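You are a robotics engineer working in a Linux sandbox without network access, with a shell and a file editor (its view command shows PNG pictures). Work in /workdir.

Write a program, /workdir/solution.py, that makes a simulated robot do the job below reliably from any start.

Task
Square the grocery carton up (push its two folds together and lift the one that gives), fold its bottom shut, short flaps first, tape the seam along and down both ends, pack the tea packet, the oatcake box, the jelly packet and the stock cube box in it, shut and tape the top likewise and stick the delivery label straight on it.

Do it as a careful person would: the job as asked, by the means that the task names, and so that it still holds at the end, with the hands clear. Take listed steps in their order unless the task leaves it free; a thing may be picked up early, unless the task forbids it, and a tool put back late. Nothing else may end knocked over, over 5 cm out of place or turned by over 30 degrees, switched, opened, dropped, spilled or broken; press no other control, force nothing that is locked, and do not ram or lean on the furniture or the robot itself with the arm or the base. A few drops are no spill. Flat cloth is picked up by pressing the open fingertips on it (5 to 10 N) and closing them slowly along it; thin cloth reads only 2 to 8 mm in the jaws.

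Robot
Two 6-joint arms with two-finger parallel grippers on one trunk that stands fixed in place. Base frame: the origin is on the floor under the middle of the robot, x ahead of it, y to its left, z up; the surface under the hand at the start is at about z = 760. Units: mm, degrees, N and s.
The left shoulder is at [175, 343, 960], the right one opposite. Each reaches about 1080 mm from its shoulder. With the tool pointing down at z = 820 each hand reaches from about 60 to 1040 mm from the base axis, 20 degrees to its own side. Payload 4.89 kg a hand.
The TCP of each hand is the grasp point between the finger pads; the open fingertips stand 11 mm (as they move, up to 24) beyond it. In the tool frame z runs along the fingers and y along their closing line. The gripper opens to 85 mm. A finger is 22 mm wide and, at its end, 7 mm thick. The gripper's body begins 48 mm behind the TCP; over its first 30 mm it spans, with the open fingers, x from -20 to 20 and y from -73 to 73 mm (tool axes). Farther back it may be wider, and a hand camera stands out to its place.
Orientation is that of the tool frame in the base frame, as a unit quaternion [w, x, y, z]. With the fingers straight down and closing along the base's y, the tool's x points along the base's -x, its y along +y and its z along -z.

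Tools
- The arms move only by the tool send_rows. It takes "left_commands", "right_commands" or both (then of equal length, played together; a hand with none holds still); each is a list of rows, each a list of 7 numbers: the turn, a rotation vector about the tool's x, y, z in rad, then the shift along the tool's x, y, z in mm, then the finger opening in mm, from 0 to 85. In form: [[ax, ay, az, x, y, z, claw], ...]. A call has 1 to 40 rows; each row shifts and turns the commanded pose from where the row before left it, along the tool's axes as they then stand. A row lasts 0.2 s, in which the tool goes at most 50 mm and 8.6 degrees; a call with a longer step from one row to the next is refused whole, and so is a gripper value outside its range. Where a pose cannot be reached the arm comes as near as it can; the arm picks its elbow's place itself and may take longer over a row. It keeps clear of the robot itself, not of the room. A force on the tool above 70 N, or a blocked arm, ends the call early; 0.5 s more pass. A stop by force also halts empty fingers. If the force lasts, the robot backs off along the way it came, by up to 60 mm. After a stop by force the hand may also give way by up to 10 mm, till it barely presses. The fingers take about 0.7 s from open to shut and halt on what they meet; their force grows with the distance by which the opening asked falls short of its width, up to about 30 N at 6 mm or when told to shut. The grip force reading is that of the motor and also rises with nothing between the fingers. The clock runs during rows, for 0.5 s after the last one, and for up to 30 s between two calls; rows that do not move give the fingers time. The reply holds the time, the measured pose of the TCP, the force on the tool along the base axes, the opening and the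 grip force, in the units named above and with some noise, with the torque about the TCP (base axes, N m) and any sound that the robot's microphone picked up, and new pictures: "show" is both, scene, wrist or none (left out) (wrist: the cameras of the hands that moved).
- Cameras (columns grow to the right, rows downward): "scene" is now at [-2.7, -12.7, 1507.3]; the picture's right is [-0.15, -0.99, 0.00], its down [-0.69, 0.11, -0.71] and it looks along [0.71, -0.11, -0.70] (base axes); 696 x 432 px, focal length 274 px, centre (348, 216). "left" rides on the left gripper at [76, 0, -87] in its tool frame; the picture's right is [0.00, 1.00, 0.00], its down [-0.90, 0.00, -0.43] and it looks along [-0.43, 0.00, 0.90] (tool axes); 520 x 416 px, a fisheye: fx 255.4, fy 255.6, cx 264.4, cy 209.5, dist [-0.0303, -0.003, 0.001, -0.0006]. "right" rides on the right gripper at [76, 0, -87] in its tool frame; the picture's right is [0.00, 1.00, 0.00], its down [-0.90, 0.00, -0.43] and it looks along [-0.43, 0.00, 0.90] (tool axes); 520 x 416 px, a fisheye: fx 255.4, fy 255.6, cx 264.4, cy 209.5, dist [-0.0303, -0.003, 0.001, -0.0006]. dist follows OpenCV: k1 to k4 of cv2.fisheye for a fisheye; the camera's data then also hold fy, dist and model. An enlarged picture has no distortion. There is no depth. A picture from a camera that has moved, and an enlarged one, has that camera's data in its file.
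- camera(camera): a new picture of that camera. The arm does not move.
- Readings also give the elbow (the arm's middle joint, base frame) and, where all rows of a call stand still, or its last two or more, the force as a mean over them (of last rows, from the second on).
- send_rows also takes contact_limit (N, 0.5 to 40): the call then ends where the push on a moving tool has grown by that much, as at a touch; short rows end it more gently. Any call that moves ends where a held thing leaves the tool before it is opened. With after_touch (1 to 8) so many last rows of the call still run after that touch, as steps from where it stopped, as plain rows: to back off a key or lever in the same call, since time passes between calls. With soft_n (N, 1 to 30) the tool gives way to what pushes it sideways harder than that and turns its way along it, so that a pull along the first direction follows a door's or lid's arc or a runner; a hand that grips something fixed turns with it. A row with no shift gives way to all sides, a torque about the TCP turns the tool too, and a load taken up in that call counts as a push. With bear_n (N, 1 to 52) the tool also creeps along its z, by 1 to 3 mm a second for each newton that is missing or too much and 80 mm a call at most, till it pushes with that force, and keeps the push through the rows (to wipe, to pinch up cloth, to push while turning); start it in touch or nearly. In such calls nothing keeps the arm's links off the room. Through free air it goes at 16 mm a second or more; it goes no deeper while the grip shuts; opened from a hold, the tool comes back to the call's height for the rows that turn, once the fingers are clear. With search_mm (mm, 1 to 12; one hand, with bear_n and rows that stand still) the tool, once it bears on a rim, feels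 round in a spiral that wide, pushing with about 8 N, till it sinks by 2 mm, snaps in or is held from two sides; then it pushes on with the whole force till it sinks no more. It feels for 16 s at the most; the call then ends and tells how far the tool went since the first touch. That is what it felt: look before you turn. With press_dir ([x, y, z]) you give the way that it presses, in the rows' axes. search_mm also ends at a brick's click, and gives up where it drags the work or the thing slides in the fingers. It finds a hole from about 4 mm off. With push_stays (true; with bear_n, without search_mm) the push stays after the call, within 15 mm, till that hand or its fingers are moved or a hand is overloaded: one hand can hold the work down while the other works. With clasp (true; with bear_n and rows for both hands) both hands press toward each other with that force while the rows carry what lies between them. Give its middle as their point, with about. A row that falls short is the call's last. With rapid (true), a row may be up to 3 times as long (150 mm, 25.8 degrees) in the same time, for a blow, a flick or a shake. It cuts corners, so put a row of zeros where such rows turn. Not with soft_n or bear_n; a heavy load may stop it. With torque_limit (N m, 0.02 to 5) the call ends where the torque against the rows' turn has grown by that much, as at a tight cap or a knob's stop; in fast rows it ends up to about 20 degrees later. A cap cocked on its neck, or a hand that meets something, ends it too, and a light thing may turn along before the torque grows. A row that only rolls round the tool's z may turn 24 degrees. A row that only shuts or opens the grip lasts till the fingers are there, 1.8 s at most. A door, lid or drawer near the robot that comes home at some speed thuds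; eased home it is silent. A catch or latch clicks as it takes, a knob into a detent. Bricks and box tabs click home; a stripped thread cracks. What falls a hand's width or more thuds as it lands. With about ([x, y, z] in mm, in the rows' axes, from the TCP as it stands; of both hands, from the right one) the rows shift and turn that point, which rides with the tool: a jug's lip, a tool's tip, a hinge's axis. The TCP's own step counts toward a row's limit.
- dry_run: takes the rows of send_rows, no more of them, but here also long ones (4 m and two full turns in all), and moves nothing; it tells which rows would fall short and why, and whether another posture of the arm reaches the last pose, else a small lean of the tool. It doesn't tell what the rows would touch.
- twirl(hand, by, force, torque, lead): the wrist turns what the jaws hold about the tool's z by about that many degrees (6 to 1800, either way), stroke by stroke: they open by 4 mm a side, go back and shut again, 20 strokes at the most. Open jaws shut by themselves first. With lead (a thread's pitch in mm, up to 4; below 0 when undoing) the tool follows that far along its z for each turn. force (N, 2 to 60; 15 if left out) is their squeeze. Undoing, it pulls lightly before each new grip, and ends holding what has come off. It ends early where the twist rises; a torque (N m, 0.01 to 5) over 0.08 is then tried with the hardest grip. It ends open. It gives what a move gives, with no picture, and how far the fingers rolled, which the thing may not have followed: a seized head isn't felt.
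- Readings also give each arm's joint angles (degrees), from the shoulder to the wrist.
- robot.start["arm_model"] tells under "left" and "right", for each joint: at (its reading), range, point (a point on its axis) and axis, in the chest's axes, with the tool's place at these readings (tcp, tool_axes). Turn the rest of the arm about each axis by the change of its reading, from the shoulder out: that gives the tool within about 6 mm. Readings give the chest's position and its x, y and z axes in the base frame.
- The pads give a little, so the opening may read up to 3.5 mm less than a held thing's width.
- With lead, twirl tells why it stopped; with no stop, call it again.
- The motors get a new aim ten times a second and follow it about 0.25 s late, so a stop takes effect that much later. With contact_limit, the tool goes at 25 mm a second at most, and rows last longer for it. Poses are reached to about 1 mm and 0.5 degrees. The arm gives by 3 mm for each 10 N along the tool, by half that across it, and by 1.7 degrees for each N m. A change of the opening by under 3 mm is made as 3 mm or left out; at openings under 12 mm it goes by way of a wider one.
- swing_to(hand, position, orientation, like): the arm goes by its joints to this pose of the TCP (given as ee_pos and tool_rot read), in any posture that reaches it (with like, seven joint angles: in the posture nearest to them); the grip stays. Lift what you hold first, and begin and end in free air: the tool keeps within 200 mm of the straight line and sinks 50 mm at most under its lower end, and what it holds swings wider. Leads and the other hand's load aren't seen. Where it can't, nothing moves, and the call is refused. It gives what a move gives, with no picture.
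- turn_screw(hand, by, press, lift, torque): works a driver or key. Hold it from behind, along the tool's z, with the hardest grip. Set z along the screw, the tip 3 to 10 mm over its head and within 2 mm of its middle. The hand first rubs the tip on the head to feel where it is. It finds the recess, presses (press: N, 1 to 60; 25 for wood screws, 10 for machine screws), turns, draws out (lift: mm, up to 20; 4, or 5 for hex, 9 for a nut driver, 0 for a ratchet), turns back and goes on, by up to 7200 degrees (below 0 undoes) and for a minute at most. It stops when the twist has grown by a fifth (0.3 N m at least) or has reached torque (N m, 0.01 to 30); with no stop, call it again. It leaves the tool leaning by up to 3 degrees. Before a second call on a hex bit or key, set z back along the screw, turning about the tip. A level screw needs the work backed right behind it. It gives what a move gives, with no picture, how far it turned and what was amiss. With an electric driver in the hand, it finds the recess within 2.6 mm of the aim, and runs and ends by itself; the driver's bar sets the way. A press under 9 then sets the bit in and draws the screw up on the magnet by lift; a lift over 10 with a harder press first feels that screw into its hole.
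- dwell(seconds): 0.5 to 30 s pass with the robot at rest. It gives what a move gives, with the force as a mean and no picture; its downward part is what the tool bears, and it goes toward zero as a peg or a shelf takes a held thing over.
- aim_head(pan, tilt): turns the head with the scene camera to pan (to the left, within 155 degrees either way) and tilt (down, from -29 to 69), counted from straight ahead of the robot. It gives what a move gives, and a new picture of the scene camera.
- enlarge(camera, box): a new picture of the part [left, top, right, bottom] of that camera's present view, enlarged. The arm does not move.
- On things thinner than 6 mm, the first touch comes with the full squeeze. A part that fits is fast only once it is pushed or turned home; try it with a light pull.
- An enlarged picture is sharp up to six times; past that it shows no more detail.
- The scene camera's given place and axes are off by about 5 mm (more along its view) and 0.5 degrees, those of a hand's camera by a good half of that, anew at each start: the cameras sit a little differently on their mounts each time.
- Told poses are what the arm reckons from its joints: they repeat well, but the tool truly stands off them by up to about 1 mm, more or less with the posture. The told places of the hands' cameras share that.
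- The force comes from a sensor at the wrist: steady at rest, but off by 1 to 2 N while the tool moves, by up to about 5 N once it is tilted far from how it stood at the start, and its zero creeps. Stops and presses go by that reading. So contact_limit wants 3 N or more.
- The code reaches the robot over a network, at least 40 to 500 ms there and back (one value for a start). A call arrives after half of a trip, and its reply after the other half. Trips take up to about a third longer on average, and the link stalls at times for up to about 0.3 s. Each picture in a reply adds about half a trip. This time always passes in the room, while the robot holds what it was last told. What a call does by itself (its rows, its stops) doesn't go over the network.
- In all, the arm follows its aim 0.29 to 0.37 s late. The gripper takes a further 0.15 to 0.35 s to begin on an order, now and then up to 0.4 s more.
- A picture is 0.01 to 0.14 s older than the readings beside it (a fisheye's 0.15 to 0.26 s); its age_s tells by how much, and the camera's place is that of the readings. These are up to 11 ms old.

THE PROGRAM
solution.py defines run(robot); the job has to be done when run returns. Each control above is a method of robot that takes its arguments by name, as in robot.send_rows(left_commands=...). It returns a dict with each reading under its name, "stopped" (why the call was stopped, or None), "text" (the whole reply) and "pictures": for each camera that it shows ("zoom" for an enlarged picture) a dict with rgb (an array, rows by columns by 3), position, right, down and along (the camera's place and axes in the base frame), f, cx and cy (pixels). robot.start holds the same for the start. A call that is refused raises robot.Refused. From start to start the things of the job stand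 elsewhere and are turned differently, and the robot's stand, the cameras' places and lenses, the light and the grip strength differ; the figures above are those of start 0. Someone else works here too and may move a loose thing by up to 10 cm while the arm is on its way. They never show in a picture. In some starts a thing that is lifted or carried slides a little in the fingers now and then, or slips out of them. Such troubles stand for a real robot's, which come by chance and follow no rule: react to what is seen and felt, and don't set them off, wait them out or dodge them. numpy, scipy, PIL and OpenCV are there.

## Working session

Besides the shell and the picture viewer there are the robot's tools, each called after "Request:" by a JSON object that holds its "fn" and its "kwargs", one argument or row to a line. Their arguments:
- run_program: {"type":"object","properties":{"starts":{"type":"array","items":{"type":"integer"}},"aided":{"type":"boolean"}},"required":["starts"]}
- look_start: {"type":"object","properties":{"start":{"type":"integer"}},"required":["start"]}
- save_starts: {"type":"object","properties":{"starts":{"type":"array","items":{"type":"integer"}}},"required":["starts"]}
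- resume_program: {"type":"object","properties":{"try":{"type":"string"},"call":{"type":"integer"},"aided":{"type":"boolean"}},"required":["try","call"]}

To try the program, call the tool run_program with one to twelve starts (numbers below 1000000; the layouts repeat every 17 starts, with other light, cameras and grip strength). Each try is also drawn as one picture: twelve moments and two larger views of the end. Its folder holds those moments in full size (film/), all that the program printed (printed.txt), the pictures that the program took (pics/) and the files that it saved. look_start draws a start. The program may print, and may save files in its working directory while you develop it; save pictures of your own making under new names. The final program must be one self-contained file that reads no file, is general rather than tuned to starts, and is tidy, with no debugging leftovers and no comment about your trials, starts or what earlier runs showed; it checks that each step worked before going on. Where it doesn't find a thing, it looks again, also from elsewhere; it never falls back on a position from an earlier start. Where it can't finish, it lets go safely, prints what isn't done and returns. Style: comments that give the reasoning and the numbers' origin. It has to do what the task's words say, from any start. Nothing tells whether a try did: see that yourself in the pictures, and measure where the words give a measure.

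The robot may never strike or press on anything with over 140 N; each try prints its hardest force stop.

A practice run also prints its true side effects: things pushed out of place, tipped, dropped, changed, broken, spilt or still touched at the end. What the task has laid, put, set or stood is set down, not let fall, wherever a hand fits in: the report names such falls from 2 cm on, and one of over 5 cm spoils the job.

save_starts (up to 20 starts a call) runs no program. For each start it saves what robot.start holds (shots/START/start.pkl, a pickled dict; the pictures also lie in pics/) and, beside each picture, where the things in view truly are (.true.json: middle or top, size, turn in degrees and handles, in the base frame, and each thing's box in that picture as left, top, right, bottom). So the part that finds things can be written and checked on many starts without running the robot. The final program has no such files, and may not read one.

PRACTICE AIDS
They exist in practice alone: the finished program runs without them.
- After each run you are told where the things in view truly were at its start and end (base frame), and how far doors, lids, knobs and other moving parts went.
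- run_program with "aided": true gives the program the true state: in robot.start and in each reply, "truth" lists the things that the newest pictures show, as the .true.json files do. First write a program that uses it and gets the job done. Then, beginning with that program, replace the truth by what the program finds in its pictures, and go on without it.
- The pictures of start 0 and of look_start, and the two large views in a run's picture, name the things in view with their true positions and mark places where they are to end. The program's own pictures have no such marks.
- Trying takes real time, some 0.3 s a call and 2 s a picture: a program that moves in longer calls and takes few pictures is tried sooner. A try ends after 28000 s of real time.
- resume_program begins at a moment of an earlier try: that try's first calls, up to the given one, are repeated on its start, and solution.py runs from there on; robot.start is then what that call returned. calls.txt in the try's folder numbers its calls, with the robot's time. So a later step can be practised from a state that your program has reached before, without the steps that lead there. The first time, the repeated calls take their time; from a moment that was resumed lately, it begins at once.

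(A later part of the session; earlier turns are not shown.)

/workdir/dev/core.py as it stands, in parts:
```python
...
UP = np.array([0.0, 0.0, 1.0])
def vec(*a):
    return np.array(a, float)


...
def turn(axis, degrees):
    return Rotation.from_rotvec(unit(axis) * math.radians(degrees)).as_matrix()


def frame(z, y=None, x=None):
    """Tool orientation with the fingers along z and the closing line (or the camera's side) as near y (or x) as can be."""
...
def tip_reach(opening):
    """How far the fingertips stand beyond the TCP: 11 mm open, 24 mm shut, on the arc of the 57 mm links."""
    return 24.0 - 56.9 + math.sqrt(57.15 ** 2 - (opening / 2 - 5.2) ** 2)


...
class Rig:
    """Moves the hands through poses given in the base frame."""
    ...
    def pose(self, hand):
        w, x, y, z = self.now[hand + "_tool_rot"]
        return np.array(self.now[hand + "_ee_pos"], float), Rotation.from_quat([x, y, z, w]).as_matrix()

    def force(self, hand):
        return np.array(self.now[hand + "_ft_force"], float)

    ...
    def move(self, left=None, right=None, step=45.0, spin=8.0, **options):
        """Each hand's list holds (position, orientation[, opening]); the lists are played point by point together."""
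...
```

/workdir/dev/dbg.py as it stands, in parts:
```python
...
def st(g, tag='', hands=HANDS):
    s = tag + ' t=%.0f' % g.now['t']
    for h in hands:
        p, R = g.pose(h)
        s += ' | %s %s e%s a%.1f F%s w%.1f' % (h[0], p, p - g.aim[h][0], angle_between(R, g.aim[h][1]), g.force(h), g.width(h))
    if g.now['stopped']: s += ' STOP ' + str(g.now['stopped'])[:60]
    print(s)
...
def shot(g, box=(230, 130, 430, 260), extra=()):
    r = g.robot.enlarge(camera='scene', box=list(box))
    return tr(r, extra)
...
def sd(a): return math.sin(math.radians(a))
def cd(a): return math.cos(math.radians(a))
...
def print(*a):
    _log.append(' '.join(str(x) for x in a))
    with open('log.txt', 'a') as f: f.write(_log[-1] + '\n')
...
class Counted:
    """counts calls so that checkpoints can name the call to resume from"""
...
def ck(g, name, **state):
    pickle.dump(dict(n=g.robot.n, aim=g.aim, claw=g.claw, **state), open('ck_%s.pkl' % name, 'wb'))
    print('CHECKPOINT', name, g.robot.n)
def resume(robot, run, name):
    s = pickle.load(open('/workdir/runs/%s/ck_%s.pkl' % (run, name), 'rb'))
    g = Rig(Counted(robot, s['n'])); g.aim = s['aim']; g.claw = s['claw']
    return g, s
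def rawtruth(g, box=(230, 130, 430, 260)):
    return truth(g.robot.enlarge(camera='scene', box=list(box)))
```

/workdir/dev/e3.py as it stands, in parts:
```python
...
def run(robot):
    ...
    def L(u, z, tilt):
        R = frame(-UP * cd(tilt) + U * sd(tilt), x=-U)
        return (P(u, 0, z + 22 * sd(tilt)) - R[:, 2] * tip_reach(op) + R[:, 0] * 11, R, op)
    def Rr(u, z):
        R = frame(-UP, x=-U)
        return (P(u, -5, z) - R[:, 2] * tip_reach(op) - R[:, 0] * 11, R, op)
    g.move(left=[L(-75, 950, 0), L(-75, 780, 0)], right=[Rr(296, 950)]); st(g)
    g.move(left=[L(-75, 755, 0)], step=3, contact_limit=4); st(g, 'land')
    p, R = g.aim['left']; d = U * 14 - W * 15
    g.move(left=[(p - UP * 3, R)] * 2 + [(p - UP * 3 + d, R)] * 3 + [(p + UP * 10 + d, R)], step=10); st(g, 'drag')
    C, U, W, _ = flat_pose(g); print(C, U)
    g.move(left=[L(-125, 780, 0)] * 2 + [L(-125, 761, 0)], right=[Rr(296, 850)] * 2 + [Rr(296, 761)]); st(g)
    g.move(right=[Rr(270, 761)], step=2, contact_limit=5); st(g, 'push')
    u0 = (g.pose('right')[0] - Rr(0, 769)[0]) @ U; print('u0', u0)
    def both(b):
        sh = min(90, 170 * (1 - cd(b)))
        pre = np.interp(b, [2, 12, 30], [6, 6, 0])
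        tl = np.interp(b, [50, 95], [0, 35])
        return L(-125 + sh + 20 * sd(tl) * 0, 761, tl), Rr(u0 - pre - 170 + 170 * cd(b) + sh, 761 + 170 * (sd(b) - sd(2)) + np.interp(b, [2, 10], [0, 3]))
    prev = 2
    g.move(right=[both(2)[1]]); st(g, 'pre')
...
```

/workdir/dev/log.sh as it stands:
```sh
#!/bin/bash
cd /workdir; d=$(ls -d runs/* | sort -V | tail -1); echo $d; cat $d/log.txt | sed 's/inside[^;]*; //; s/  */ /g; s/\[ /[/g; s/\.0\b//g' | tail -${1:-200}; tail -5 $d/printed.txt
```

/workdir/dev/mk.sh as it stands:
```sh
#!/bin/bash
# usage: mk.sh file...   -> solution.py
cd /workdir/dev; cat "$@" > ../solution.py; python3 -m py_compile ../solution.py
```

```bash
cd /workdir; dev/log.sh | sed 's/[a-z][bt]f=-\?0; //g'
```

```text
runs/010_start0
 t=4 | l [759.1 100.2 800.5] e[0.1 -0.3 -0.2] a0.2 F[0.2 -0.2 0.5] w50.4 | r [712.3 -289.8 971. ] e[-0.6 -0. 0.3] a0.4 F[-0.1 0.2 0.3] w50.4
land t=6 | l [759.6 100.2 789.5] e[0. 0. 0.] a0 F[0.1 0. 0.6] w50.4 | r [712.5 -289.9 970.9] e[-0.4 -0.1 0.2] a0.4 F[-0.3 -0.2 0.4] w50.4 STOP stopped in row 6 (left hand): the force on the tool changed 
drag t=9 | l [742.8 87.9 799.2] e[-0.4 0.1 -0.3] a0.1 F[-0.2 -0.1 -0.5] w50.4 | r [712.5 -289.8 970.9] e[-0.4 -0. 0.2] a0.4 F[-0.1 0.2 0.3] w50.4
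[738.2 4.9 0. ] [-0.1 -1. 0. ]
 t=11 | l [746.8 140.6 782.2] e[-0.9 0. 0.5] a0.3 F[0.3 -0.4 0.2] w50.4 | r [711.3 -301.7 782.9] e[-0.5 -0.7 1.2] a0.6 F[-0.9 0.1 0.2] w50.4
push t=13 | l [747.2 142.6 781.8] e[-0.5 2. 0.1] a0.3 F[0.4 0.6 -0.1] w50.4 | r [712.6 -288.2 782.6] e[0. 0. 0.] a0 F[0.1 -1. 0.4] w50.4 STOP stopped in row 10 (right hand): the force on the tool change
u0 283.1810012753192
pre t=14 | l [747.5 145. 782.2] e[-0.2 4.4 0.5] a0.7 F[-0.1 7.5 0.4] w50.4 | r [712.3 -285.3 782. ] e[-0.8 -3.1 0.3] a0.5 F[-0.2 -9.6 1.4] w50.4
6 t=15 | l [747.3 144.7 781.9] e[-0.3 5.1 0.2] a0.7 F[0.5 9.3 -0.2] w50.4 | r [712.2 -285.2 794. ] e[-0.9 -3. -1. ] a0.5 F[-0.4 -9. -0.4] w50.4
 truth: bw=178; grocery [738, 15, 765] y-94 t2; lw=2; rbf=-0
10 t=17 | l [747.2 143.5 782. ] e[-0.3 5.5 0.3] a0.8 F[0.6 10.7 0.2] w50.4 | r [712.6 -285.6 807.6] e[-0.5 -3.4 -0.7] a0.5 F[-0.6 -10.1 -0.3] w50.4
 truth: bw=178; grocery [738, 13, 769] y-94 t4; lw=2; rbf=-0
20 t=18 | l [747.6 136.7 781.6] e[0.6 6.3 -0.1] a0.8 F[0.5 12.3 -0.5] w50.4 | r [712.3 -289.2 836.6] e[-0.6 -4.3 -0.3] a0.5 F[-0.9 -11.5 0.4] w50.4
 truth: bw=178; grocery [738, 7, 778] y-94 t8; lw=2; rbf=-0
40 t=21 | l [746.6 114.8 781.7] e[1.7 13.9 -0. ] a1.9 F[1.9 33.3 0. ] w50.4 | r [712.1 -299.4 891.2] e[-0.6 -11.2 3.1] a1.3 F[-1.9 -30.1 7.4] w50.4
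 truth: bw=178; grocery [737, -12, 793] y-94 t15; lw=2; rbf=-0
```

```bash
cd /workdir
python3 - <<'EOF'
s=open('/workdir/dev/e3.py').read()
s=s.replace("""    def Rr(u, z):
        R = frame(-UP, x=-U)
        return (P(u, -5, z) - R[:, 2] * tip_reach(op) - R[:, 0] * 11, R, op)
""","""    def Rr(u, z, tilt=25):
        R = frame(-UP * cd(tilt) - U * sd(tilt), x=-U)
        return (P(u, -5, z + 22 * sd(tilt)) - R[:, 2] * tip_reach(op) - R[:, 0] * 11, R, op)
    g.move(right=[Rr(296, 950), Rr(300, 772, 0)])
    for tl in (0, 7, 15, 25, 35):
        g.move(right=[Rr(300, 765, tl)] * 2); g.move(right=[Rr(300, 752, tl)], step=1, contact_limit=3)
        print(tl, 'low corner z', (g.pose('right')[0] - Rr(300, 0, tl)[0])[2], g.force('right'))
    g.move(right=[Rr(300, 765)])
""")
s=s.replace("L(-125, 780, 0)] * 2 + [L(-125, 761, 0)]","L(-125, 780, 7)] * 2 + [L(-125, 760, 7)]").replace("Rr(296, 761)","Rr(296, 760)").replace("Rr(270, 761)","Rr(270, 760)")
s=s.replace("[50, 95], [0, 35]","[2, 20, 50, 95], [7, 7, 12, 35]").replace(", 761, tl), Rr",", 760, tl), Rr").replace("761 + 170 * (sd","760 + 170 * (sd").replace("[6, 6, 0]","[8, 8, 2]")
open('/workdir/dev/e3.py','w').write(s)
EOF
dev/mk.sh core.py dbg.py e3.py
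```

```text
(no output)
```

Request:
{"fn": "run_program", "kwargs": {
  "starts": [0],
  "aided": true
}}

```text
start 0: the program ran to its end; ended at 57 s after 39 calls; force stops 0; side effects: none; picture: runs/011_start0/film.png
truly, at the start (base frame, mm): tea packet middle [640.0, 247.0, 784.0], turned -88.0 degrees; grocery carton inside top [706.0, 19.0, 848.0], turned -96.0 degrees; oatcake box middle [719.0, 247.0, 784.0], turned -92.0 degrees; jelly packet middle [798.0, 246.0, 778.0], turned -89.0 degrees; stock cube box middle [877.0, 245.0, 777.0], turned -93.0 degrees; delivery label middle [674.0, -557.0, 835.0], turned -94.0 degrees; grocery carton right bottom flap middle [641.0, -180.0, 765.0], turned to -0.0 degrees (shut 90.0, open 0.0); grocery carton back bottom flap middle [640.0, -145.0, 772.0], turned to 0.0 degrees (shut 90.0, open 0.0); grocery carton back wall middle [734.0, -154.0, 772.0], turned to 178.0 degrees (shut 90.0, open 0.0); red tape gun middle [758.0, -397.0, 789.0], turned -1.0 degrees; grocery carton back top flap middle [827.0, -163.0, 772.0], turned to 0.0 degrees (shut 90.0, open 0.0); label feeder middle [700.0, -559.0, 797.0], turned -94.0 degrees; grocery carton front bottom flap middle [657.0, 24.0, 762.0], turned to 0.0 degrees (shut 90.0, open 0.0); grocery carton left bottom flap middle [664.0, 59.0, 769.0], turned to 0.0 degrees (shut 90.0, open 0.0); grocery carton left wall middle [754.0, 50.0, 769.0], turned to 2.0 degrees (shut 90.0, open 0.0)
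truly, at the end (base frame, mm): grocery carton middle [741.0, -6.0, 762.0], turned -95.0 degrees; tea packet middle [640.0, 247.0, 784.0], turned -88.0 degrees; grocery carton inside top [696.0, -2.0, 848.0], turned -95.0 degrees; oatcake box middle [719.0, 247.0, 784.0], turned -92.0 degrees; jelly packet middle [798.0, 246.0, 778.0], turned -89.0 degrees; stock cube box middle [877.0, 245.0, 777.0], turned -93.0 degrees; delivery label middle [674.0, -557.0, 835.0], turned -94.0 degrees; grocery carton right wall middle [724.0, -202.0, 800.0], turned to 26.7 degrees (shut 90.0, open 0.0); red tape gun middle [758.0, -398.0, 789.0], turned -1.0 degrees; grocery carton right bottom flap middle [635.0, -194.0, 800.0], turned to -0.0 degrees (shut 90.0, open 0.0); grocery carton back wall middle [728.0, -157.0, 842.0], turned to 153.3 degrees (shut 90.0, open 0.0); grocery carton right top flap middle [814.0, -209.0, 800.0], turned to 0.0 degrees (shut 90.0, open 0.0); grocery carton left wall middle [745.0, 39.0, 804.0], turned to 26.7 degrees (shut 90.0, open 0.0); grocery carton back bottom flap middle [635.0, -149.0, 842.0], turned to 0.0 degrees (shut 90.0, open 0.0); grocery carton left bottom flap middle [655.0, 47.0, 804.0], turned to 0.0 degrees (shut 90.0, open 0.0); grocery carton left top flap middle [834.0, 32.0, 804.0], turned to 0.0 degrees (shut 90.0, open 0.0)
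truly, parts that move: grocery carton right bottom flap turns from 90 (shut) to 0 (open) degrees: -0 at the start, -0 to -0 on the way, -0 at the end; grocery carton back bottom flap turns from 90 (shut) to 0 (open) degrees: 0 at the start, 0 to 0 on the way, 0 at the end; grocery carton back wall turns from 90 (shut) to 0 (open) degrees: 178 at the start, 77 to 178 on the way, 153.3 at the end; grocery carton back top flap turns from 90 (shut) to 0 (open) degrees: 0 at the start, 0 to 0 on the way, 0 at the end; grocery carton front bottom flap turns from 90 (shut) to 0 (open) degrees: 0 at the start, 0 to 0 on the way, 0 at the end; grocery carton left bottom flap turns from 90 (shut) to 0 (open) degrees: 0 at the start, 0 to 0 on the way, 0 at the end; grocery carton left wall turns from 90 (shut) to 0 (open) degrees: 2 at the start, 2 to 103 on the way, 26.7 at the end; grocery carton left top flap turns from 90 (shut) to 0 (open) degrees: 0 at the start, 0 to 0 on the way, 0 at the end
```

```bash
cd /workdir; dev/log.sh | sed 's/[a-z][bt]f=-\?0; //g'
```

```text
runs/011_start0
0 low corner z 759.689529940505 [-0.6 0.1 1.3]
7 low corner z 759.7033398663089 [0. -0.3 1.3]
15 low corner z 759.5482125988196 [-0.4 -0.2 1.8]
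25 low corner z 759.6811388327427 [-0.7 0. 2.1]
35 low corner z 762.4256353127173 [-1. 0.5 2.7]
 t=26 | l [758.7 100.2 800.5] e[-0.3 -0.3 -0.2] a0.4 F[0.2 -0.1 0.3] w50.4 | r [712. -298.8 974.4] e[-0.1 -1.3 1. ] a0.5 F[-0.5 0. 1.8] w50.4
land t=27 | l [759.5 100.4 789.6] e[0. 0. 0.] a0 F[0.2 0.2 1.1] w50.4 | r [712.3 -298.7 974. ] e[0.2 -1.2 0.6] a0.5 F[-0.4 0.3 1.6] w50.4 STOP stopped in row 6 (left hand): the force on the tool changed 
drag t=30 | l [742.6 88.1 799.3] e[-0.5 0.1 -0.3] a0 F[0.4 0.2 0.1] w50.4 | r [712.4 -298.7 974. ] e[0.3 -1.2 0.6] a0.5 F[-0.3 0.1 1.7] w50.4
[738.1 4.1 0. ] [-0.1 -1. 0. ]
 t=32 | l [749.6 142.1 782. ] e[-0.6 0. 0.1] a0.4 F[0. 0.4 0.6] w50.4 | r [704.6 -308.3 784.2] e[-1.1 0.6 0.8] a0.7 F[-0.9 -0.1 2.2] w50.4
push t=34 | l [749.8 143.6 781.8] e[-0.4 1.5 -0.1] a0.4 F[0.3 1.3 -0.2] w50.4 | r [706.3 -296.2 784. ] e[0. 0. 0.] a0 F[-0.8 -1. 1.6] w50.4 STOP stopped in row 9 (right hand): the force on the tool changed
u0 283.2484030099331
pre t=35 | l [750.4 146.6 781.8] e[0.2 4.5 -0.1] a0.7 F[1.1 9.1 0.6] w50.4 | r [707.9 -292.5 784.3] e[0.4 -4.2 0.9] a0.3 F[-1.2 -9.7 1.6] w50.4
6 t=36 | l [750.6 145.9 781.9] e[0.5 4.8 0. ] a0.9 F[0.9 9.2 0.3] w50.4 | r [707.4 -292.2 797.7] e[-0.1 -3.9 0.9] a0.3 F[-1.2 -9. 1. ] w50.4
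 truth: bw=174; grocery [742, 14, 762] y-95 t0; lw=6; rbf=-0
10 t=38 | l [750.3 144.2 781.9] e[0.3 4.7 0. ] a0.9 F[1.5 10. 0.4] w50.4 | r [707.8 -291.6 811. ] e[0.3 -3.3 1. ] a0.3 F[-1.4 -10. 1.7] w50.4
 truth: bw=169; grocery [742, 12, 762] y-95 t0; lw=11; rbf=-0
20 t=40 | l [749.6 136.6 781.7] e[0.3 4.8 -0.2] a0.9 F[0.9 10. 0.8] w50.4 | r [707.6 -294.6 839.6] e[0.3 -3.7 1. ] a0.3 F[-1.3 -8.9 2. ] w50.4
 truth: bw=165; grocery [741, 4, 767] y-95 t3; lw=15; rbf=-0
40 t=42 | l [746.4 106.5 781.9] e[-0.4 3. -0.4] a0.9 F[1.1 5.3 1.1] w50.4 | r [707.5 -295.9 891.1] e[0.5 -1.6 1.3] a0.3 F[-0.8 -3.4 1.9] w50.4
 truth: bw=141; grocery [738, -28, 764] y-95 t1; lw=39; rw=39
70 t=44 | l [742.3 58.5 783.3] e[-0.5 1.5 -0. ] a0.5 F[1.1 1.7 1.2] w50.4 | r [709.2 -273.8 940.8] e[0.3 -1.3 0.6] a0.3 F[-0.4 -2.3 2. ] w50.4
 truth: bw=108; grocery [733, -81, 766] y-95 t1; lw=72; rw=72
100 t=47 | l [742.9 61.6 783.1] e[-0.1 1.8 -0.2] a0.3 F[0.8 1.5 4.2] w50.4 | r [716.5 -186.1 948.3] e[-0.1 -0.9 0.4] a0.3 F[-0.5 -1.3 1.9] w50.4
 truth: bw=77; grocery [733, -80, 769] y-95 t2; lw=103; rw=103
70 t=51 | l [742.5 58.3 783.1] e[-0.3 1.3 -0.2] a0.5 F[1.1 0.8 3.8] w50.4 | r [708.8 -273. 940.7] e[-0.1 -0.5 0.5] a0.2 F[-0.3 -0.5 1.7] w50.4
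 truth: bw=109; grocery [734, -82, 762] y-95 t0; lw=71; rw=71
40 t=53 | l [746.4 104.9 782.5] e[-0.4 1.4 0.2] a0.5 F[-0.4 0.3 1.9] w50.4 | r [707.2 -295. 890.2] e[0.2 -0.7 0.4] a0.2 F[-0.8 -0.6 2. ] w50.4
 truth: bw=138; grocery [738, -31, 762] y-95 t0; lw=42; rw=42
25 t=55 | l [749.2 128.2 781.8] e[0.4 1.7 -0.2] a0.2 F[1.1 2.1 1. ] w50.4 | r [707.7 -293.9 853.8] e[0.5 -1.3 1.5] a0.1 F[-0.8 -3.8 3.7] w50.4
 truth: bw=153; grocery [741, -5, 762] y-95 t0; lw=27; rbf=-0
away t=56 | l [748.2 126.6 931.7] e[-0.6 0.1 -0.3] a0.2 F[0.4 0.7 -0.2] w50.4 | r [706.4 -307.9 852.8] e[0.6 -0.4 0.5] a0.4 F[-0.4 0.1 1.6] w50.4
 truth: bw=153; grocery [741, -6, 762] y-95 t0; lw=27; rbf=-0
CHECKPOINT a 39
```

```bash
cd /workdir
cat > dev/e4.py <<'EOF'

def lying_pose(g):
    T = rawtruth(g)
    T2 = T['inside']; U = turn(UP, T2['yaw']) @ vec(1, 0, 0); W = np.cross(UP, U)
    C = np.array(T2['top']) + 44.3 * W; C[2] = 0
    a = T['left wall']['now'] if 'left wall' in T else 180 - T['back wall']['now']
    print('lying', C, T2['yaw'], a)
    return C, U, W, a
def run(robot):
    g, s = resume(robot, '011_start0', 'a')
    C, U, W, a0 = lying_pose(g)
    P = lambda u, w, z: C + U * u + W * w + UP * z
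    op = 50
    RP = frame(W * sd(50) - UP * cd(50), y=-U)
    def L(u, w, z): return (P(u, w, z) - RP[:, 2] * tip_reach(op) - RP[:, 0] * 11, RP, op)
    def Rr(b, sh, gap=0):
        R = frame(-UP, x=-U)
        if b < 90: u, z = 120 + 170 * cd(b) + 3.5 * sd(b), 763.5 + 170 * sd(b) - 20
        else: u, z = 120 + 150 * cd(b) + 3.5 * sd(b), 763.5 + 150 * sd(b) - 3.5 * cd(b)
        return (P(u + sh + gap, 0, z) - R[:, 2] * tip_reach(op) - R[:, 0] * 11, R, op)
    g.move(left=[L(20, -200, 900), L(20, -165, 772)] + [L(20, -129, 772)] * 2, right=[Rr(a0, 0, 8)]); st(g)
    g.move(left=[L(20, -129, 755)], step=2, contact_limit=4); st(g, 'land')
    z0 = (g.pose('left')[0] - L(20, -129, 0)[0])[2]; print(z0)
    g.move(left=[L(20, -129, z0 - 5)] * 2); st(g, 'pin'); shot(g)
    ls, rs = [], []
    for b in np.linspace(a0, 90, 10):
        sh = min(90, 170 * (cd(a0) - cd(b)))
        ls.append(L(20 + sh, -129, z0 - 5)); rs.append(Rr(b, sh))
    g.move(left=ls, right=rs, step=12); st(g, '90'); C0 = C
    C, U, W, a = lying_pose(g); ck(g, 'b')
    prev = 90
    for top in (90, 105, 120, 130, 140, 150):
        g.move(right=[Rr(b, 0) for b in np.linspace(prev, top, 8)[1:]] , step=12); st(g, 'top%d' % top); lying_pose(g)
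        prev = top - 62
        g.move(right=[Rr(b, 0) for b in np.linspace(top, prev, 16)[1:]] , step=12); st(g, 'back', ['right']); _, _, _, a = lying_pose(g)
        if a > 88: break
    ck(g, 'c')
EOF
dev/mk.sh core.py dbg.py e4.py
```

```text
(no output)
```

Request:
{"fn": "resume_program", "kwargs": {
  "try": "runs/011_start0",
  "call": 39,
  "aided": true
}}

```text
start 0: the program ran to its end; ended at 126 s after 31 calls; force stops 0; side effects: gb front bottom is still touched; picture: runs/012_start0/film.png
truly, at the start (base frame, mm): tea packet middle [640.0, 247.0, 784.0], turned -88.0 degrees; grocery carton inside top [706.0, 19.0, 848.0], turned -96.0 degrees; oatcake box middle [719.0, 247.0, 784.0], turned -92.0 degrees; jelly packet middle [798.0, 246.0, 778.0], turned -89.0 degrees; stock cube box middle [877.0, 245.0, 777.0], turned -93.0 degrees; delivery label middle [674.0, -557.0, 835.0], turned -94.0 degrees; grocery carton right bottom flap middle [641.0, -180.0, 765.0], turned to -0.0 degrees (shut 90.0, open 0.0); grocery carton back bottom flap middle [640.0, -145.0, 772.0], turned to 0.0 degrees (shut 90.0, open 0.0); grocery carton back wall middle [734.0, -154.0, 772.0], turned to 178.0 degrees (shut 90.0, open 0.0); red tape gun middle [758.0, -397.0, 789.0], turned -1.0 degrees; grocery carton back top flap middle [827.0, -163.0, 772.0], turned to 0.0 degrees (shut 90.0, open 0.0); label feeder middle [700.0, -559.0, 797.0], turned -94.0 degrees; grocery carton front bottom flap middle [657.0, 24.0, 762.0], turned to 0.0 degrees (shut 90.0, open 0.0); grocery carton left bottom flap middle [664.0, 59.0, 769.0], turned to 0.0 degrees (shut 90.0, open 0.0); grocery carton left wall middle [754.0, 50.0, 769.0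], turned to 2.0 degrees (shut 90.0, open 0.0)
truly, at the end (base frame, mm): grocery carton middle [735.0, -64.0, 762.0], turned -91.0 degrees; tea packet middle [640.0, 247.0, 784.0], turned -88.0 degrees; grocery carton inside top [690.0, -64.0, 849.0], turned -91.0 degrees; oatcake box middle [719.0, 247.0, 784.0], turned -92.0 degrees; jelly packet middle [798.0, 246.0, 778.0], turned -89.0 degrees; stock cube box middle [877.0, 245.0, 777.0], turned -93.0 degrees; grocery carton front bottom flap middle [641.0, -63.0, 762.0], turned to -0.0 degrees (shut 90.0, open 0.0); grocery carton left bottom flap middle [645.0, -22.0, 794.0], turned to 0.0 degrees (shut 90.0, open 0.0); grocery carton back wall middle [733.0, -224.0, 823.0], turned to 160.2 degrees (shut 90.0, open 0.0); grocery carton back bottom flap middle [639.0, -223.0, 823.0], turned to 0.0 degrees (shut 90.0, open 0.0); grocery carton back top flap middle [827.0, -225.0, 823.0], turned to 0.0 degrees (shut 90.0, open 0.0); grocery carton left wall middle [735.0, -24.0, 794.0], turned to 19.8 degrees (shut 90.0, open 0.0); grocery carton right bottom flap middle [642.0, -264.0, 791.0], turned to -0.0 degrees (shut 90.0, open 0.0); grocery carton front top flap middle [829.0, -65.0, 762.0], turned to 0.1 degrees (shut 90.0, open 0.0); grocery carton left top flap middle [825.0, -25.0, 794.0], turned to 0.0 degrees (shut 90.0, open 0.0); red tape gun middle [758.0, -398.0, 789.0], turned -1.0 degrees
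truly, parts that move: grocery carton right bottom flap turns from 90 (shut) to 0 (open) degrees: -0 at the start, -0 to -0 on the way, -0 at the end; grocery carton back bottom flap turns from 90 (shut) to 0 (open) degrees: 0 at the start, 0 to 0 on the way, 0 at the end; grocery carton back wall turns from 90 (shut) to 0 (open) degrees: 178 at the start, 77 to 178 on the way, 160.2 at the end; grocery carton back top flap turns from 90 (shut) to 0 (open) degrees: 0 at the start, 0 to 0 on the way, 0 at the end; grocery carton front bottom flap turns from 90 (shut) to 0 (open) degrees: 0 at the start, 0 to 0.1 on the way, -0 at the end; grocery carton left bottom flap turns from 90 (shut) to 0 (open) degrees: 0 at the start, 0 to 0 on the way, 0 at the end; grocery carton left wall turns from 90 (shut) to 0 (open) degrees: 2 at the start, 2 to 103 on the way, 19.8 at the end; grocery carton left top flap turns from 90 (shut) to 0 (open) degrees: 0 at the start, 0 to 0 on the way, 0 at the end
```

```bash
cd /workdir; dev/log.sh | sed 's/[a-z][bt]f=-\?0; //g'
```

```text
runs/012_start0
lying [740.1 -5.9 0. ] -95 26.7
 t=61 | l [601.6 -12.8 791.7] e[0.5 1. -2. ] a0.5 F[-0.1 -2.2 1.4] w50.4 | r [714.4 -297.7 840.9] e[-0.2 -0.5 0.3] a0.3 F[-0.4 -0.3 0.4] w50.4
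land t=63 | l [601.4 -13. 785. ] e[0. 0. 0.] a0 F[0.5 -2. 2. ] w50.4 | r [714.4 -297.6 840.9] e[-0.2 -0.4 0.3] a0.3 F[-0.3 -0.1 0.4] w50.4 STOP stopped in row 7 (left hand): the force on the tool changed 
763.2610775806638
pin t=64 | l [601.5 -13.7 784.4] e[0.4 0.1 4.4] a0.4 F[-0.1 0.8 12.6] w51.1 | r [714.2 -297.5 841.1] e[-0.4 -0.3 0.5] a0.3 F[-0.1 -0.1 0.5] w50.4
 truth: bw=153; grocery [741, -6, 762] y-95 t0; lw=27; rbf=-0
90 t=69 | l [593.4 -102.1 784.5] e[0.1 1.3 4.5] a0.4 F[0.7 1.7 11.8] w50.7 | r [719.6 -230.3 934.9] e[-1. -0.8 0.7] a0.3 F[0.1 0.1 0.1] w50.4
lying [734.3 -63.8 0. ] -91 31.6
CHECKPOINT b 46
top90 t=71 | l [593.4 -102.2 784.5] e[0.1 1.2 4.5] a0.4 F[1.2 2.2 11.7] w50.7 | r [731. -198.9 934.8] e[-0.9 -0.6 0.6] a0.3 F[0.1 -0.6 0.4] w50.4
lying [734.3 -63.8 0. ] -91 31.6
back t=78 | r [729.2 -346.2 844.8] e[-0.2 0.3 0.8] a0.3 F[-0.3 -0.2 2.5] w50.4
lying [734.3 -63.8 0. ] -91 19.7
top105 t=83 | l [593.4 -102.3 784.5] e[0.1 1.1 4.5] a0.4 F[0.9 1.4 11.3] w50.7 | r [731.2 -159.9 930.5] e[-1.4 -0.6 0.5] a0.2 F[0.2 -0.4 0.2] w50.4
lying [734.3 -63.8 0. ] -91 19.7
back t=89 | r [729.7 -321.2 880.7] e[-0.1 0.3 0.5] a0.3 F[0.2 0. 0.4] w50.4
lying [734.3 -63.8 0. ] -91 19.7
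top120 t=94 | l [593.3 -102.4 784.5] e[0. 1. 4.5] a0.4 F[1. 1.5 11.3] w50.7 | r [731.9 -122.9 917.2] e[-1.4 -0.1 1.3] a0.1 F[-0.3 -0.2 0.4] w50.4
lying [734.3 -63.8 0. ] -91 19.7
back t=99 | r [729.9 -288.6 908.8] e[-0.5 -0.8 0.4] a0.3 F[0.3 -0.6 0.4] w50.4
lying [734.3 -63.8 0. ] -91 19.7
top130 t=104 | l [593.3 -102.4 784.5] e[0. 1. 4.5] a0.4 F[0.7 0.7 11.1] w50.4 | r [731.9 -101.3 902.3] e[-1.7 -0.3 0.9] a0.2 F[-0.1 -0.9 0.5] w50.4
lying [734.3 -64.8 0. ] -91 19.8
back t=108 | r [730.1 -261.8 922. ] e[-0.7 -0.1 0.2] a0.3 F[0. -0.1 0.6] w50.4
lying [734.3 -64.8 0. ] -91 19.8
top140 t=113 | l [593.3 -102.5 784.5] e[0. 0.9 4.5] a0.4 F[0.5 0.6 11.2] w50.4 | r [732.7 -82. 884. ] e[-1.3 0.1 0.7] a0.2 F[0.3 -0.5 0.2] w50.4
lying [734.3 -64.8 0. ] -91 19.8
back t=118 | r [730.4 -233.7 931. ] e[-0.9 -0.2 0.5] a0.3 F[0.1 -0.1 0.6] w50.4
lying [734.3 -64.8 0. ] -91 19.8
top150 t=123 | l [593.3 -102.6 784.5] e[0. 0.8 4.5] a0.4 F[1.2 0.5 11.5] w50.4 | r [733. -66.7 862.3] e[-1.2 -0.1 0.1] a0.2 F[0.1 -0.5 0.6] w50.4
lying [734.3 -64.8 0. ] -91 19.8
back t=126 | r [731.1 -204.7 934.4] e[-0.7 -0.5 0.3] a0.3 F[-0.2 0.1 1.2] w50.4
lying [734.3 -64.8 0. ] -91 19.8
CHECKPOINT c 70
```

```bash
cd /workdir
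cat runs/011_start0/calls.txt | sed -n '28,39p' | tr '\n' ';'
python3 - <<'EOF'
s=open('/workdir/dev/e4.py').read()
s=s.replace("""    g, s = resume(robot, '011_start0', 'a')
""","""    g = Rig(Counted(robot, 31)); g.claw = dict(left=50, right=50)
    U = turn(UP, -95) @ vec(1, 0, 0)
    p0, R0 = g.aim['right']
    g.move(right=[(p0 + 170 * (U * (cd(b) - cd(100)) + UP * (sd(b) - sd(100))), R0) for b in np.linspace(100, 48, 12)], step=12); st(g); lying_pose(g)
    p0, R0 = g.aim['right']; p1, R1 = g.aim['left']
    g.move(right=[(p0 + U * 35 - UP * 10, R0)], step=4); st(g); lying_pose(g)
    g.move(left=[(p1 - U * 10, R1), (p1 - U * 20 + UP * 150, R1)]); st(g)
""")
s=s.replace("sh = min(90, 170 * (cd(a0) - cd(b)))","sh = 0")
s=s.replace("right=[Rr(a0, 0, 8)]","right=[Rr(a0, 0, 25), Rr(a0, 0, 8)]")
open('/workdir/dev/e4.py','w').write(s)
EOF
dev/mk.sh core.py dbg.py e4.py
```

```text
28 44.3 s send_rows;29 44.4 s enlarge;30 47.4 s send_rows;31 47.5 s enlarge;32 50.6 s send_rows;33 50.6 s enlarge;34 53.1 s send_rows;35 53.1 s enlarge;36 54.8 s send_rows;37 54.9 s enlarge;38 56.5 s send_rows;39 56.8 s enlarge;
```

Request:
{"fn": "resume_program", "kwargs": {
  "try": "runs/011_start0",
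  "call": 31,
  "aided": true
}}

```text
start 0: the program ran to its end; ended at 116 s after 32 calls; force stops 0; side effects: gb right is still touched; gb front bottom is still touched; picture: runs/013_start0/film.png
truly, at the start (base frame, mm): tea packet middle [640.0, 247.0, 784.0], turned -88.0 degrees; grocery carton inside top [706.0, 19.0, 848.0], turned -96.0 degrees; oatcake box middle [719.0, 247.0, 784.0], turned -92.0 degrees; jelly packet middle [798.0, 246.0, 778.0], turned -89.0 degrees; stock cube box middle [877.0, 245.0, 777.0], turned -93.0 degrees; delivery label middle [674.0, -557.0, 835.0], turned -94.0 degrees; grocery carton right bottom flap middle [641.0, -180.0, 765.0], turned to -0.0 degrees (shut 90.0, open 0.0); grocery carton back bottom flap middle [640.0, -145.0, 772.0], turned to 0.0 degrees (shut 90.0, open 0.0); grocery carton back wall middle [734.0, -154.0, 772.0], turned to 178.0 degrees (shut 90.0, open 0.0); red tape gun middle [758.0, -397.0, 789.0], turned -1.0 degrees; grocery carton back top flap middle [827.0, -163.0, 772.0], turned to 0.0 degrees (shut 90.0, open 0.0); label feeder middle [700.0, -559.0, 797.0], turned -94.0 degrees; grocery carton front bottom flap middle [657.0, 24.0, 762.0], turned to 0.0 degrees (shut 90.0, open 0.0); grocery carton left bottom flap middle [664.0, 59.0, 769.0], turned to 0.0 degrees (shut 90.0, open 0.0); grocery carton left wall middle [754.0, 50.0, 769.0], turned to 2.0 degrees (shut 90.0, open 0.0)
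truly, at the end (base frame, mm): grocery carton middle [735.0, -76.0, 762.0], turned -94.0 degrees; tea packet middle [640.0, 247.0, 784.0], turned -88.0 degrees; grocery carton inside top [690.0, -73.0, 848.0], turned -94.0 degrees; oatcake box middle [719.0, 247.0, 784.0], turned -93.0 degrees; jelly packet middle [798.0, 246.0, 778.0], turned -89.0 degrees; stock cube box middle [877.0, 245.0, 777.0], turned -93.0 degrees; grocery carton front bottom flap middle [641.0, -70.0, 762.0], turned to -0.0 degrees (shut 90.0, open 0.0); grocery carton right wall middle [730.0, -146.0, 833.0], turned to 126.7 degrees (shut 90.0, open 0.0); grocery carton right bottom flap middle [640.0, -140.0, 833.0], turned to 0.0 degrees (shut 90.0, open 0.0); grocery carton right top flap middle [820.0, -152.0, 833.0], turned to 0.0 degrees (shut 90.0, open 0.0); grocery carton back wall middle [741.0, 26.0, 902.0], turned to 53.3 degrees (shut 90.0, open 0.0); grocery carton back bottom flap middle [648.0, 32.0, 902.0], turned to 0.0 degrees (shut 90.0, open 0.0); grocery carton back top flap middle [835.0, 20.0, 902.0], turned to 0.0 degrees (shut 90.0, open 0.0); grocery carton front top flap middle [828.0, -82.0, 762.0], turned to 0.0 degrees (shut 90.0, open 0.0); grocery carton left bottom flap middle [656.0, 102.0, 831.0], turned to 0.0 degrees (shut 90.0, open 0.0); grocery carton left wall middle [746.0, 96.0, 831.0], turned to 126.7 degrees (shut 90.0, open 0.0)
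truly, parts that move: grocery carton right bottom flap turns from 90 (shut) to 0 (open) degrees: -0 at the start, -0 to -0 on the way, 0 at the end; grocery carton back bottom flap turns from 90 (shut) to 0 (open) degrees: 0 at the start, 0 to 0 on the way, 0 at the end; grocery carton back wall turns from 90 (shut) to 0 (open) degrees: 178 at the start, 45 to 178 on the way, 53.3 at the end; grocery carton back top flap turns from 90 (shut) to 0 (open) degrees: 0 at the start, 0 to 0 on the way, 0 at the end; grocery carton front bottom flap turns from 90 (shut) to 0 (open) degrees: 0 at the start, 0 to 0 on the way, -0 at the end; grocery carton left bottom flap turns from 90 (shut) to 0 (open) degrees: 0 at the start, 0 to 0 on the way, 0 at the end; grocery carton left wall turns from 90 (shut) to 0 (open) degrees: 2 at the start, 2 to 126.7 on the way, 126.7 at the end; grocery carton left top flap turns from 90 (shut) to 0 (open) degrees: 0 at the start, 0 to 0 on the way, 0 at the end
```

```bash
cd /workdir; dev/log.sh | sed 's/[a-z][bt]f=-\?0; //g'
```

```text
runs/013_start0
 t=53 | l [742.9 61.6 783.1] e[0. 0. 0.] a0.1 F[0. 1.4 4.9] w50.4 | r [704.2 -329.3 906.6] e[0.4 -0.3 -0.3] a0.1 F[-0.7 -0.2 1.7] w50.4
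lying [732.1 -82.9 0. ] -95 50.7
 t=56 | l [742.9 61.6 783.1] e[0. 0. 0.] a0.1 F[-0.1 1.2 4.9] w50.4 | r [700.9 -364.1 897.1] e[0.1 -0.2 0.2] a0.1 F[-0.7 1. 1.1] w50.4
lying [733.1 -80.9 0. ] -95 34.6
 t=57 | l [744.3 80. 932.5] e[-0.3 -1.5 -0.6] a0.2 F[0.5 1.5 1.6] w50.4 | r [701. -363.8 897.1] e[0.2 0.1 0.2] a0.1 F[-0.2 -0.2 1.9] w50.4
lying [733.1 -80.9 0. ] -95 34.6
 t=61 | l [593.8 -89.6 792. ] e[-0.3 -0.8 -1.7] a0.5 F[0.2 -2. 1.2] w50.4 | r [708.5 -360.5 861.1] e[-0.1 0.2 0.4] a0.4 F[-0.2 -0.4 0.6] w50.4
land t=63 | l [593.9 -89.9 785.2] e[0. 0. 0.] a0 F[0.9 -2.2 3. ] w50.4 | r [708.5 -360.5 861. ] e[-0.1 0.2 0.3] a0.4 F[0.2 -0.2 0.5] w50.4 STOP stopped in row 7 (left hand): the force on the tool changed 
763.4610775806639
pin t=64 | l [593.9 -89.5 784.7] e[-0.2 -0.7 4.5] a0.2 F[-2.3 -2.4 11.8] w50.7 | r [708.3 -360.5 861.2] e[-0.3 0.2 0.5] a0.4 F[-0.1 -0.1 0.3] w50.4
 truth: bw=145; grocery [733, -81, 762] y-95 t0; lw=35; rbf=0
90 t=69 | l [594. -89.5 784.7] e[-0.1 -0.7 4.5] a0.4 F[-1.8 -2.6 11.7] w50.7 | r [721. -215.7 935.5] e[-0.4 -0.9 1.3] a0.4 F[0.7 -1.5 0.2] w50.4
lying [733.1 -80.9 0. ] -95 89.8
CHECKPOINT b 43
top90 t=71 | l [594. -89.4 784.7] e[-0.1 -0.6 4.5] a0.4 F[-2.1 -2.2 11.6] w50.7 | r [720.9 -215.9 935.5] e[-0.5 -1.1 1.3] a0.4 F[0.2 -1.4 -0.2] w50.4
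lying [733.1 -80.9 0. ] -95 89.7
back t=78 | r [708.7 -362. 844. ] e[0.2 0.5 -0. ] a0.5 F[0.4 -0.4 0.4] w50.4
lying [733.1 -80.9 0. ] -95 34.8
top105 t=83 | l [594. -89.2 784.6] e[-0.1 -0.4 4.4] a0.5 F[0.7 -4.3 12.5] w50.7 | r [724.4 -176.2 931.8] e[-0.4 -0.1 1.8] a0.4 F[-0.1 -1.8 0.2] w50.4
lying [733.1 -80.9 0. ] -95 104.7
back t=89 | r [710.3 -337.6 880.4] e[-0.4 -0. 0.2] a0.5 F[-0.1 -0.2 0.8] w50.4
lying [733.1 -80.9 0. ] -95 43.1
top120 t=94 | l [594. -89.1 784.6] e[-0.1 -0.3 4.4] a0.5 F[0.4 -4.2 12.1] w50.7 | r [728. -139.6 918.4] e[0. 0.1 2.5] a0.4 F[-0.4 -1.1 1.3] w50.4
lying [733.1 -80.9 0. ] -95 119.6
back t=99 | r [713.3 -304.3 909.3] e[-0.3 -0.2 0.9] a0.5 F[0. -0.2 0.6] w50.4
lying [733.1 -80.9 0. ] -95 57.900000000000006
top130 t=104 | l [594. -89.1 784.6] e[-0.1 -0.3 4.4] a0.5 F[0. -3.8 12.4] w50.7 | r [729.8 -118.1 903.7] e[-0.1 -0.1 2.3] a0.4 F[0. -1.2 0.9] w50.4
lying [733.1 -80.9 0. ] -95 129.4
back t=108 | r [715.3 -278.3 922.8] e[-0.6 -0.3 1. ] a0.5 F[0. -0.1 0.6] w50.4
lying [733.1 -80.9 0. ] -95 67.9
top140 t=114 | l [594.8 -87.5 784.5] e[0.7 1.3 4.3] a0.5 F[1.8 0.8 12.3] w50.7 | r [731.8 -102.2 892.9] e[0.3 -3.1 9.6] a0.3 F[-2.6 -12.1 17.7] w50.7
lying [734.2 -76.1 0. ] -94 135
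back t=116 | r [729. -121. 905.6] e[0. 0. 0.] a0 F[0.2 0. 1.3] w49.6 STOP stopped in row 3 (right hand): the held thing left the tool;
lying [734.2 -76.1 0. ] -94 126.7
CHECKPOINT c 63
```

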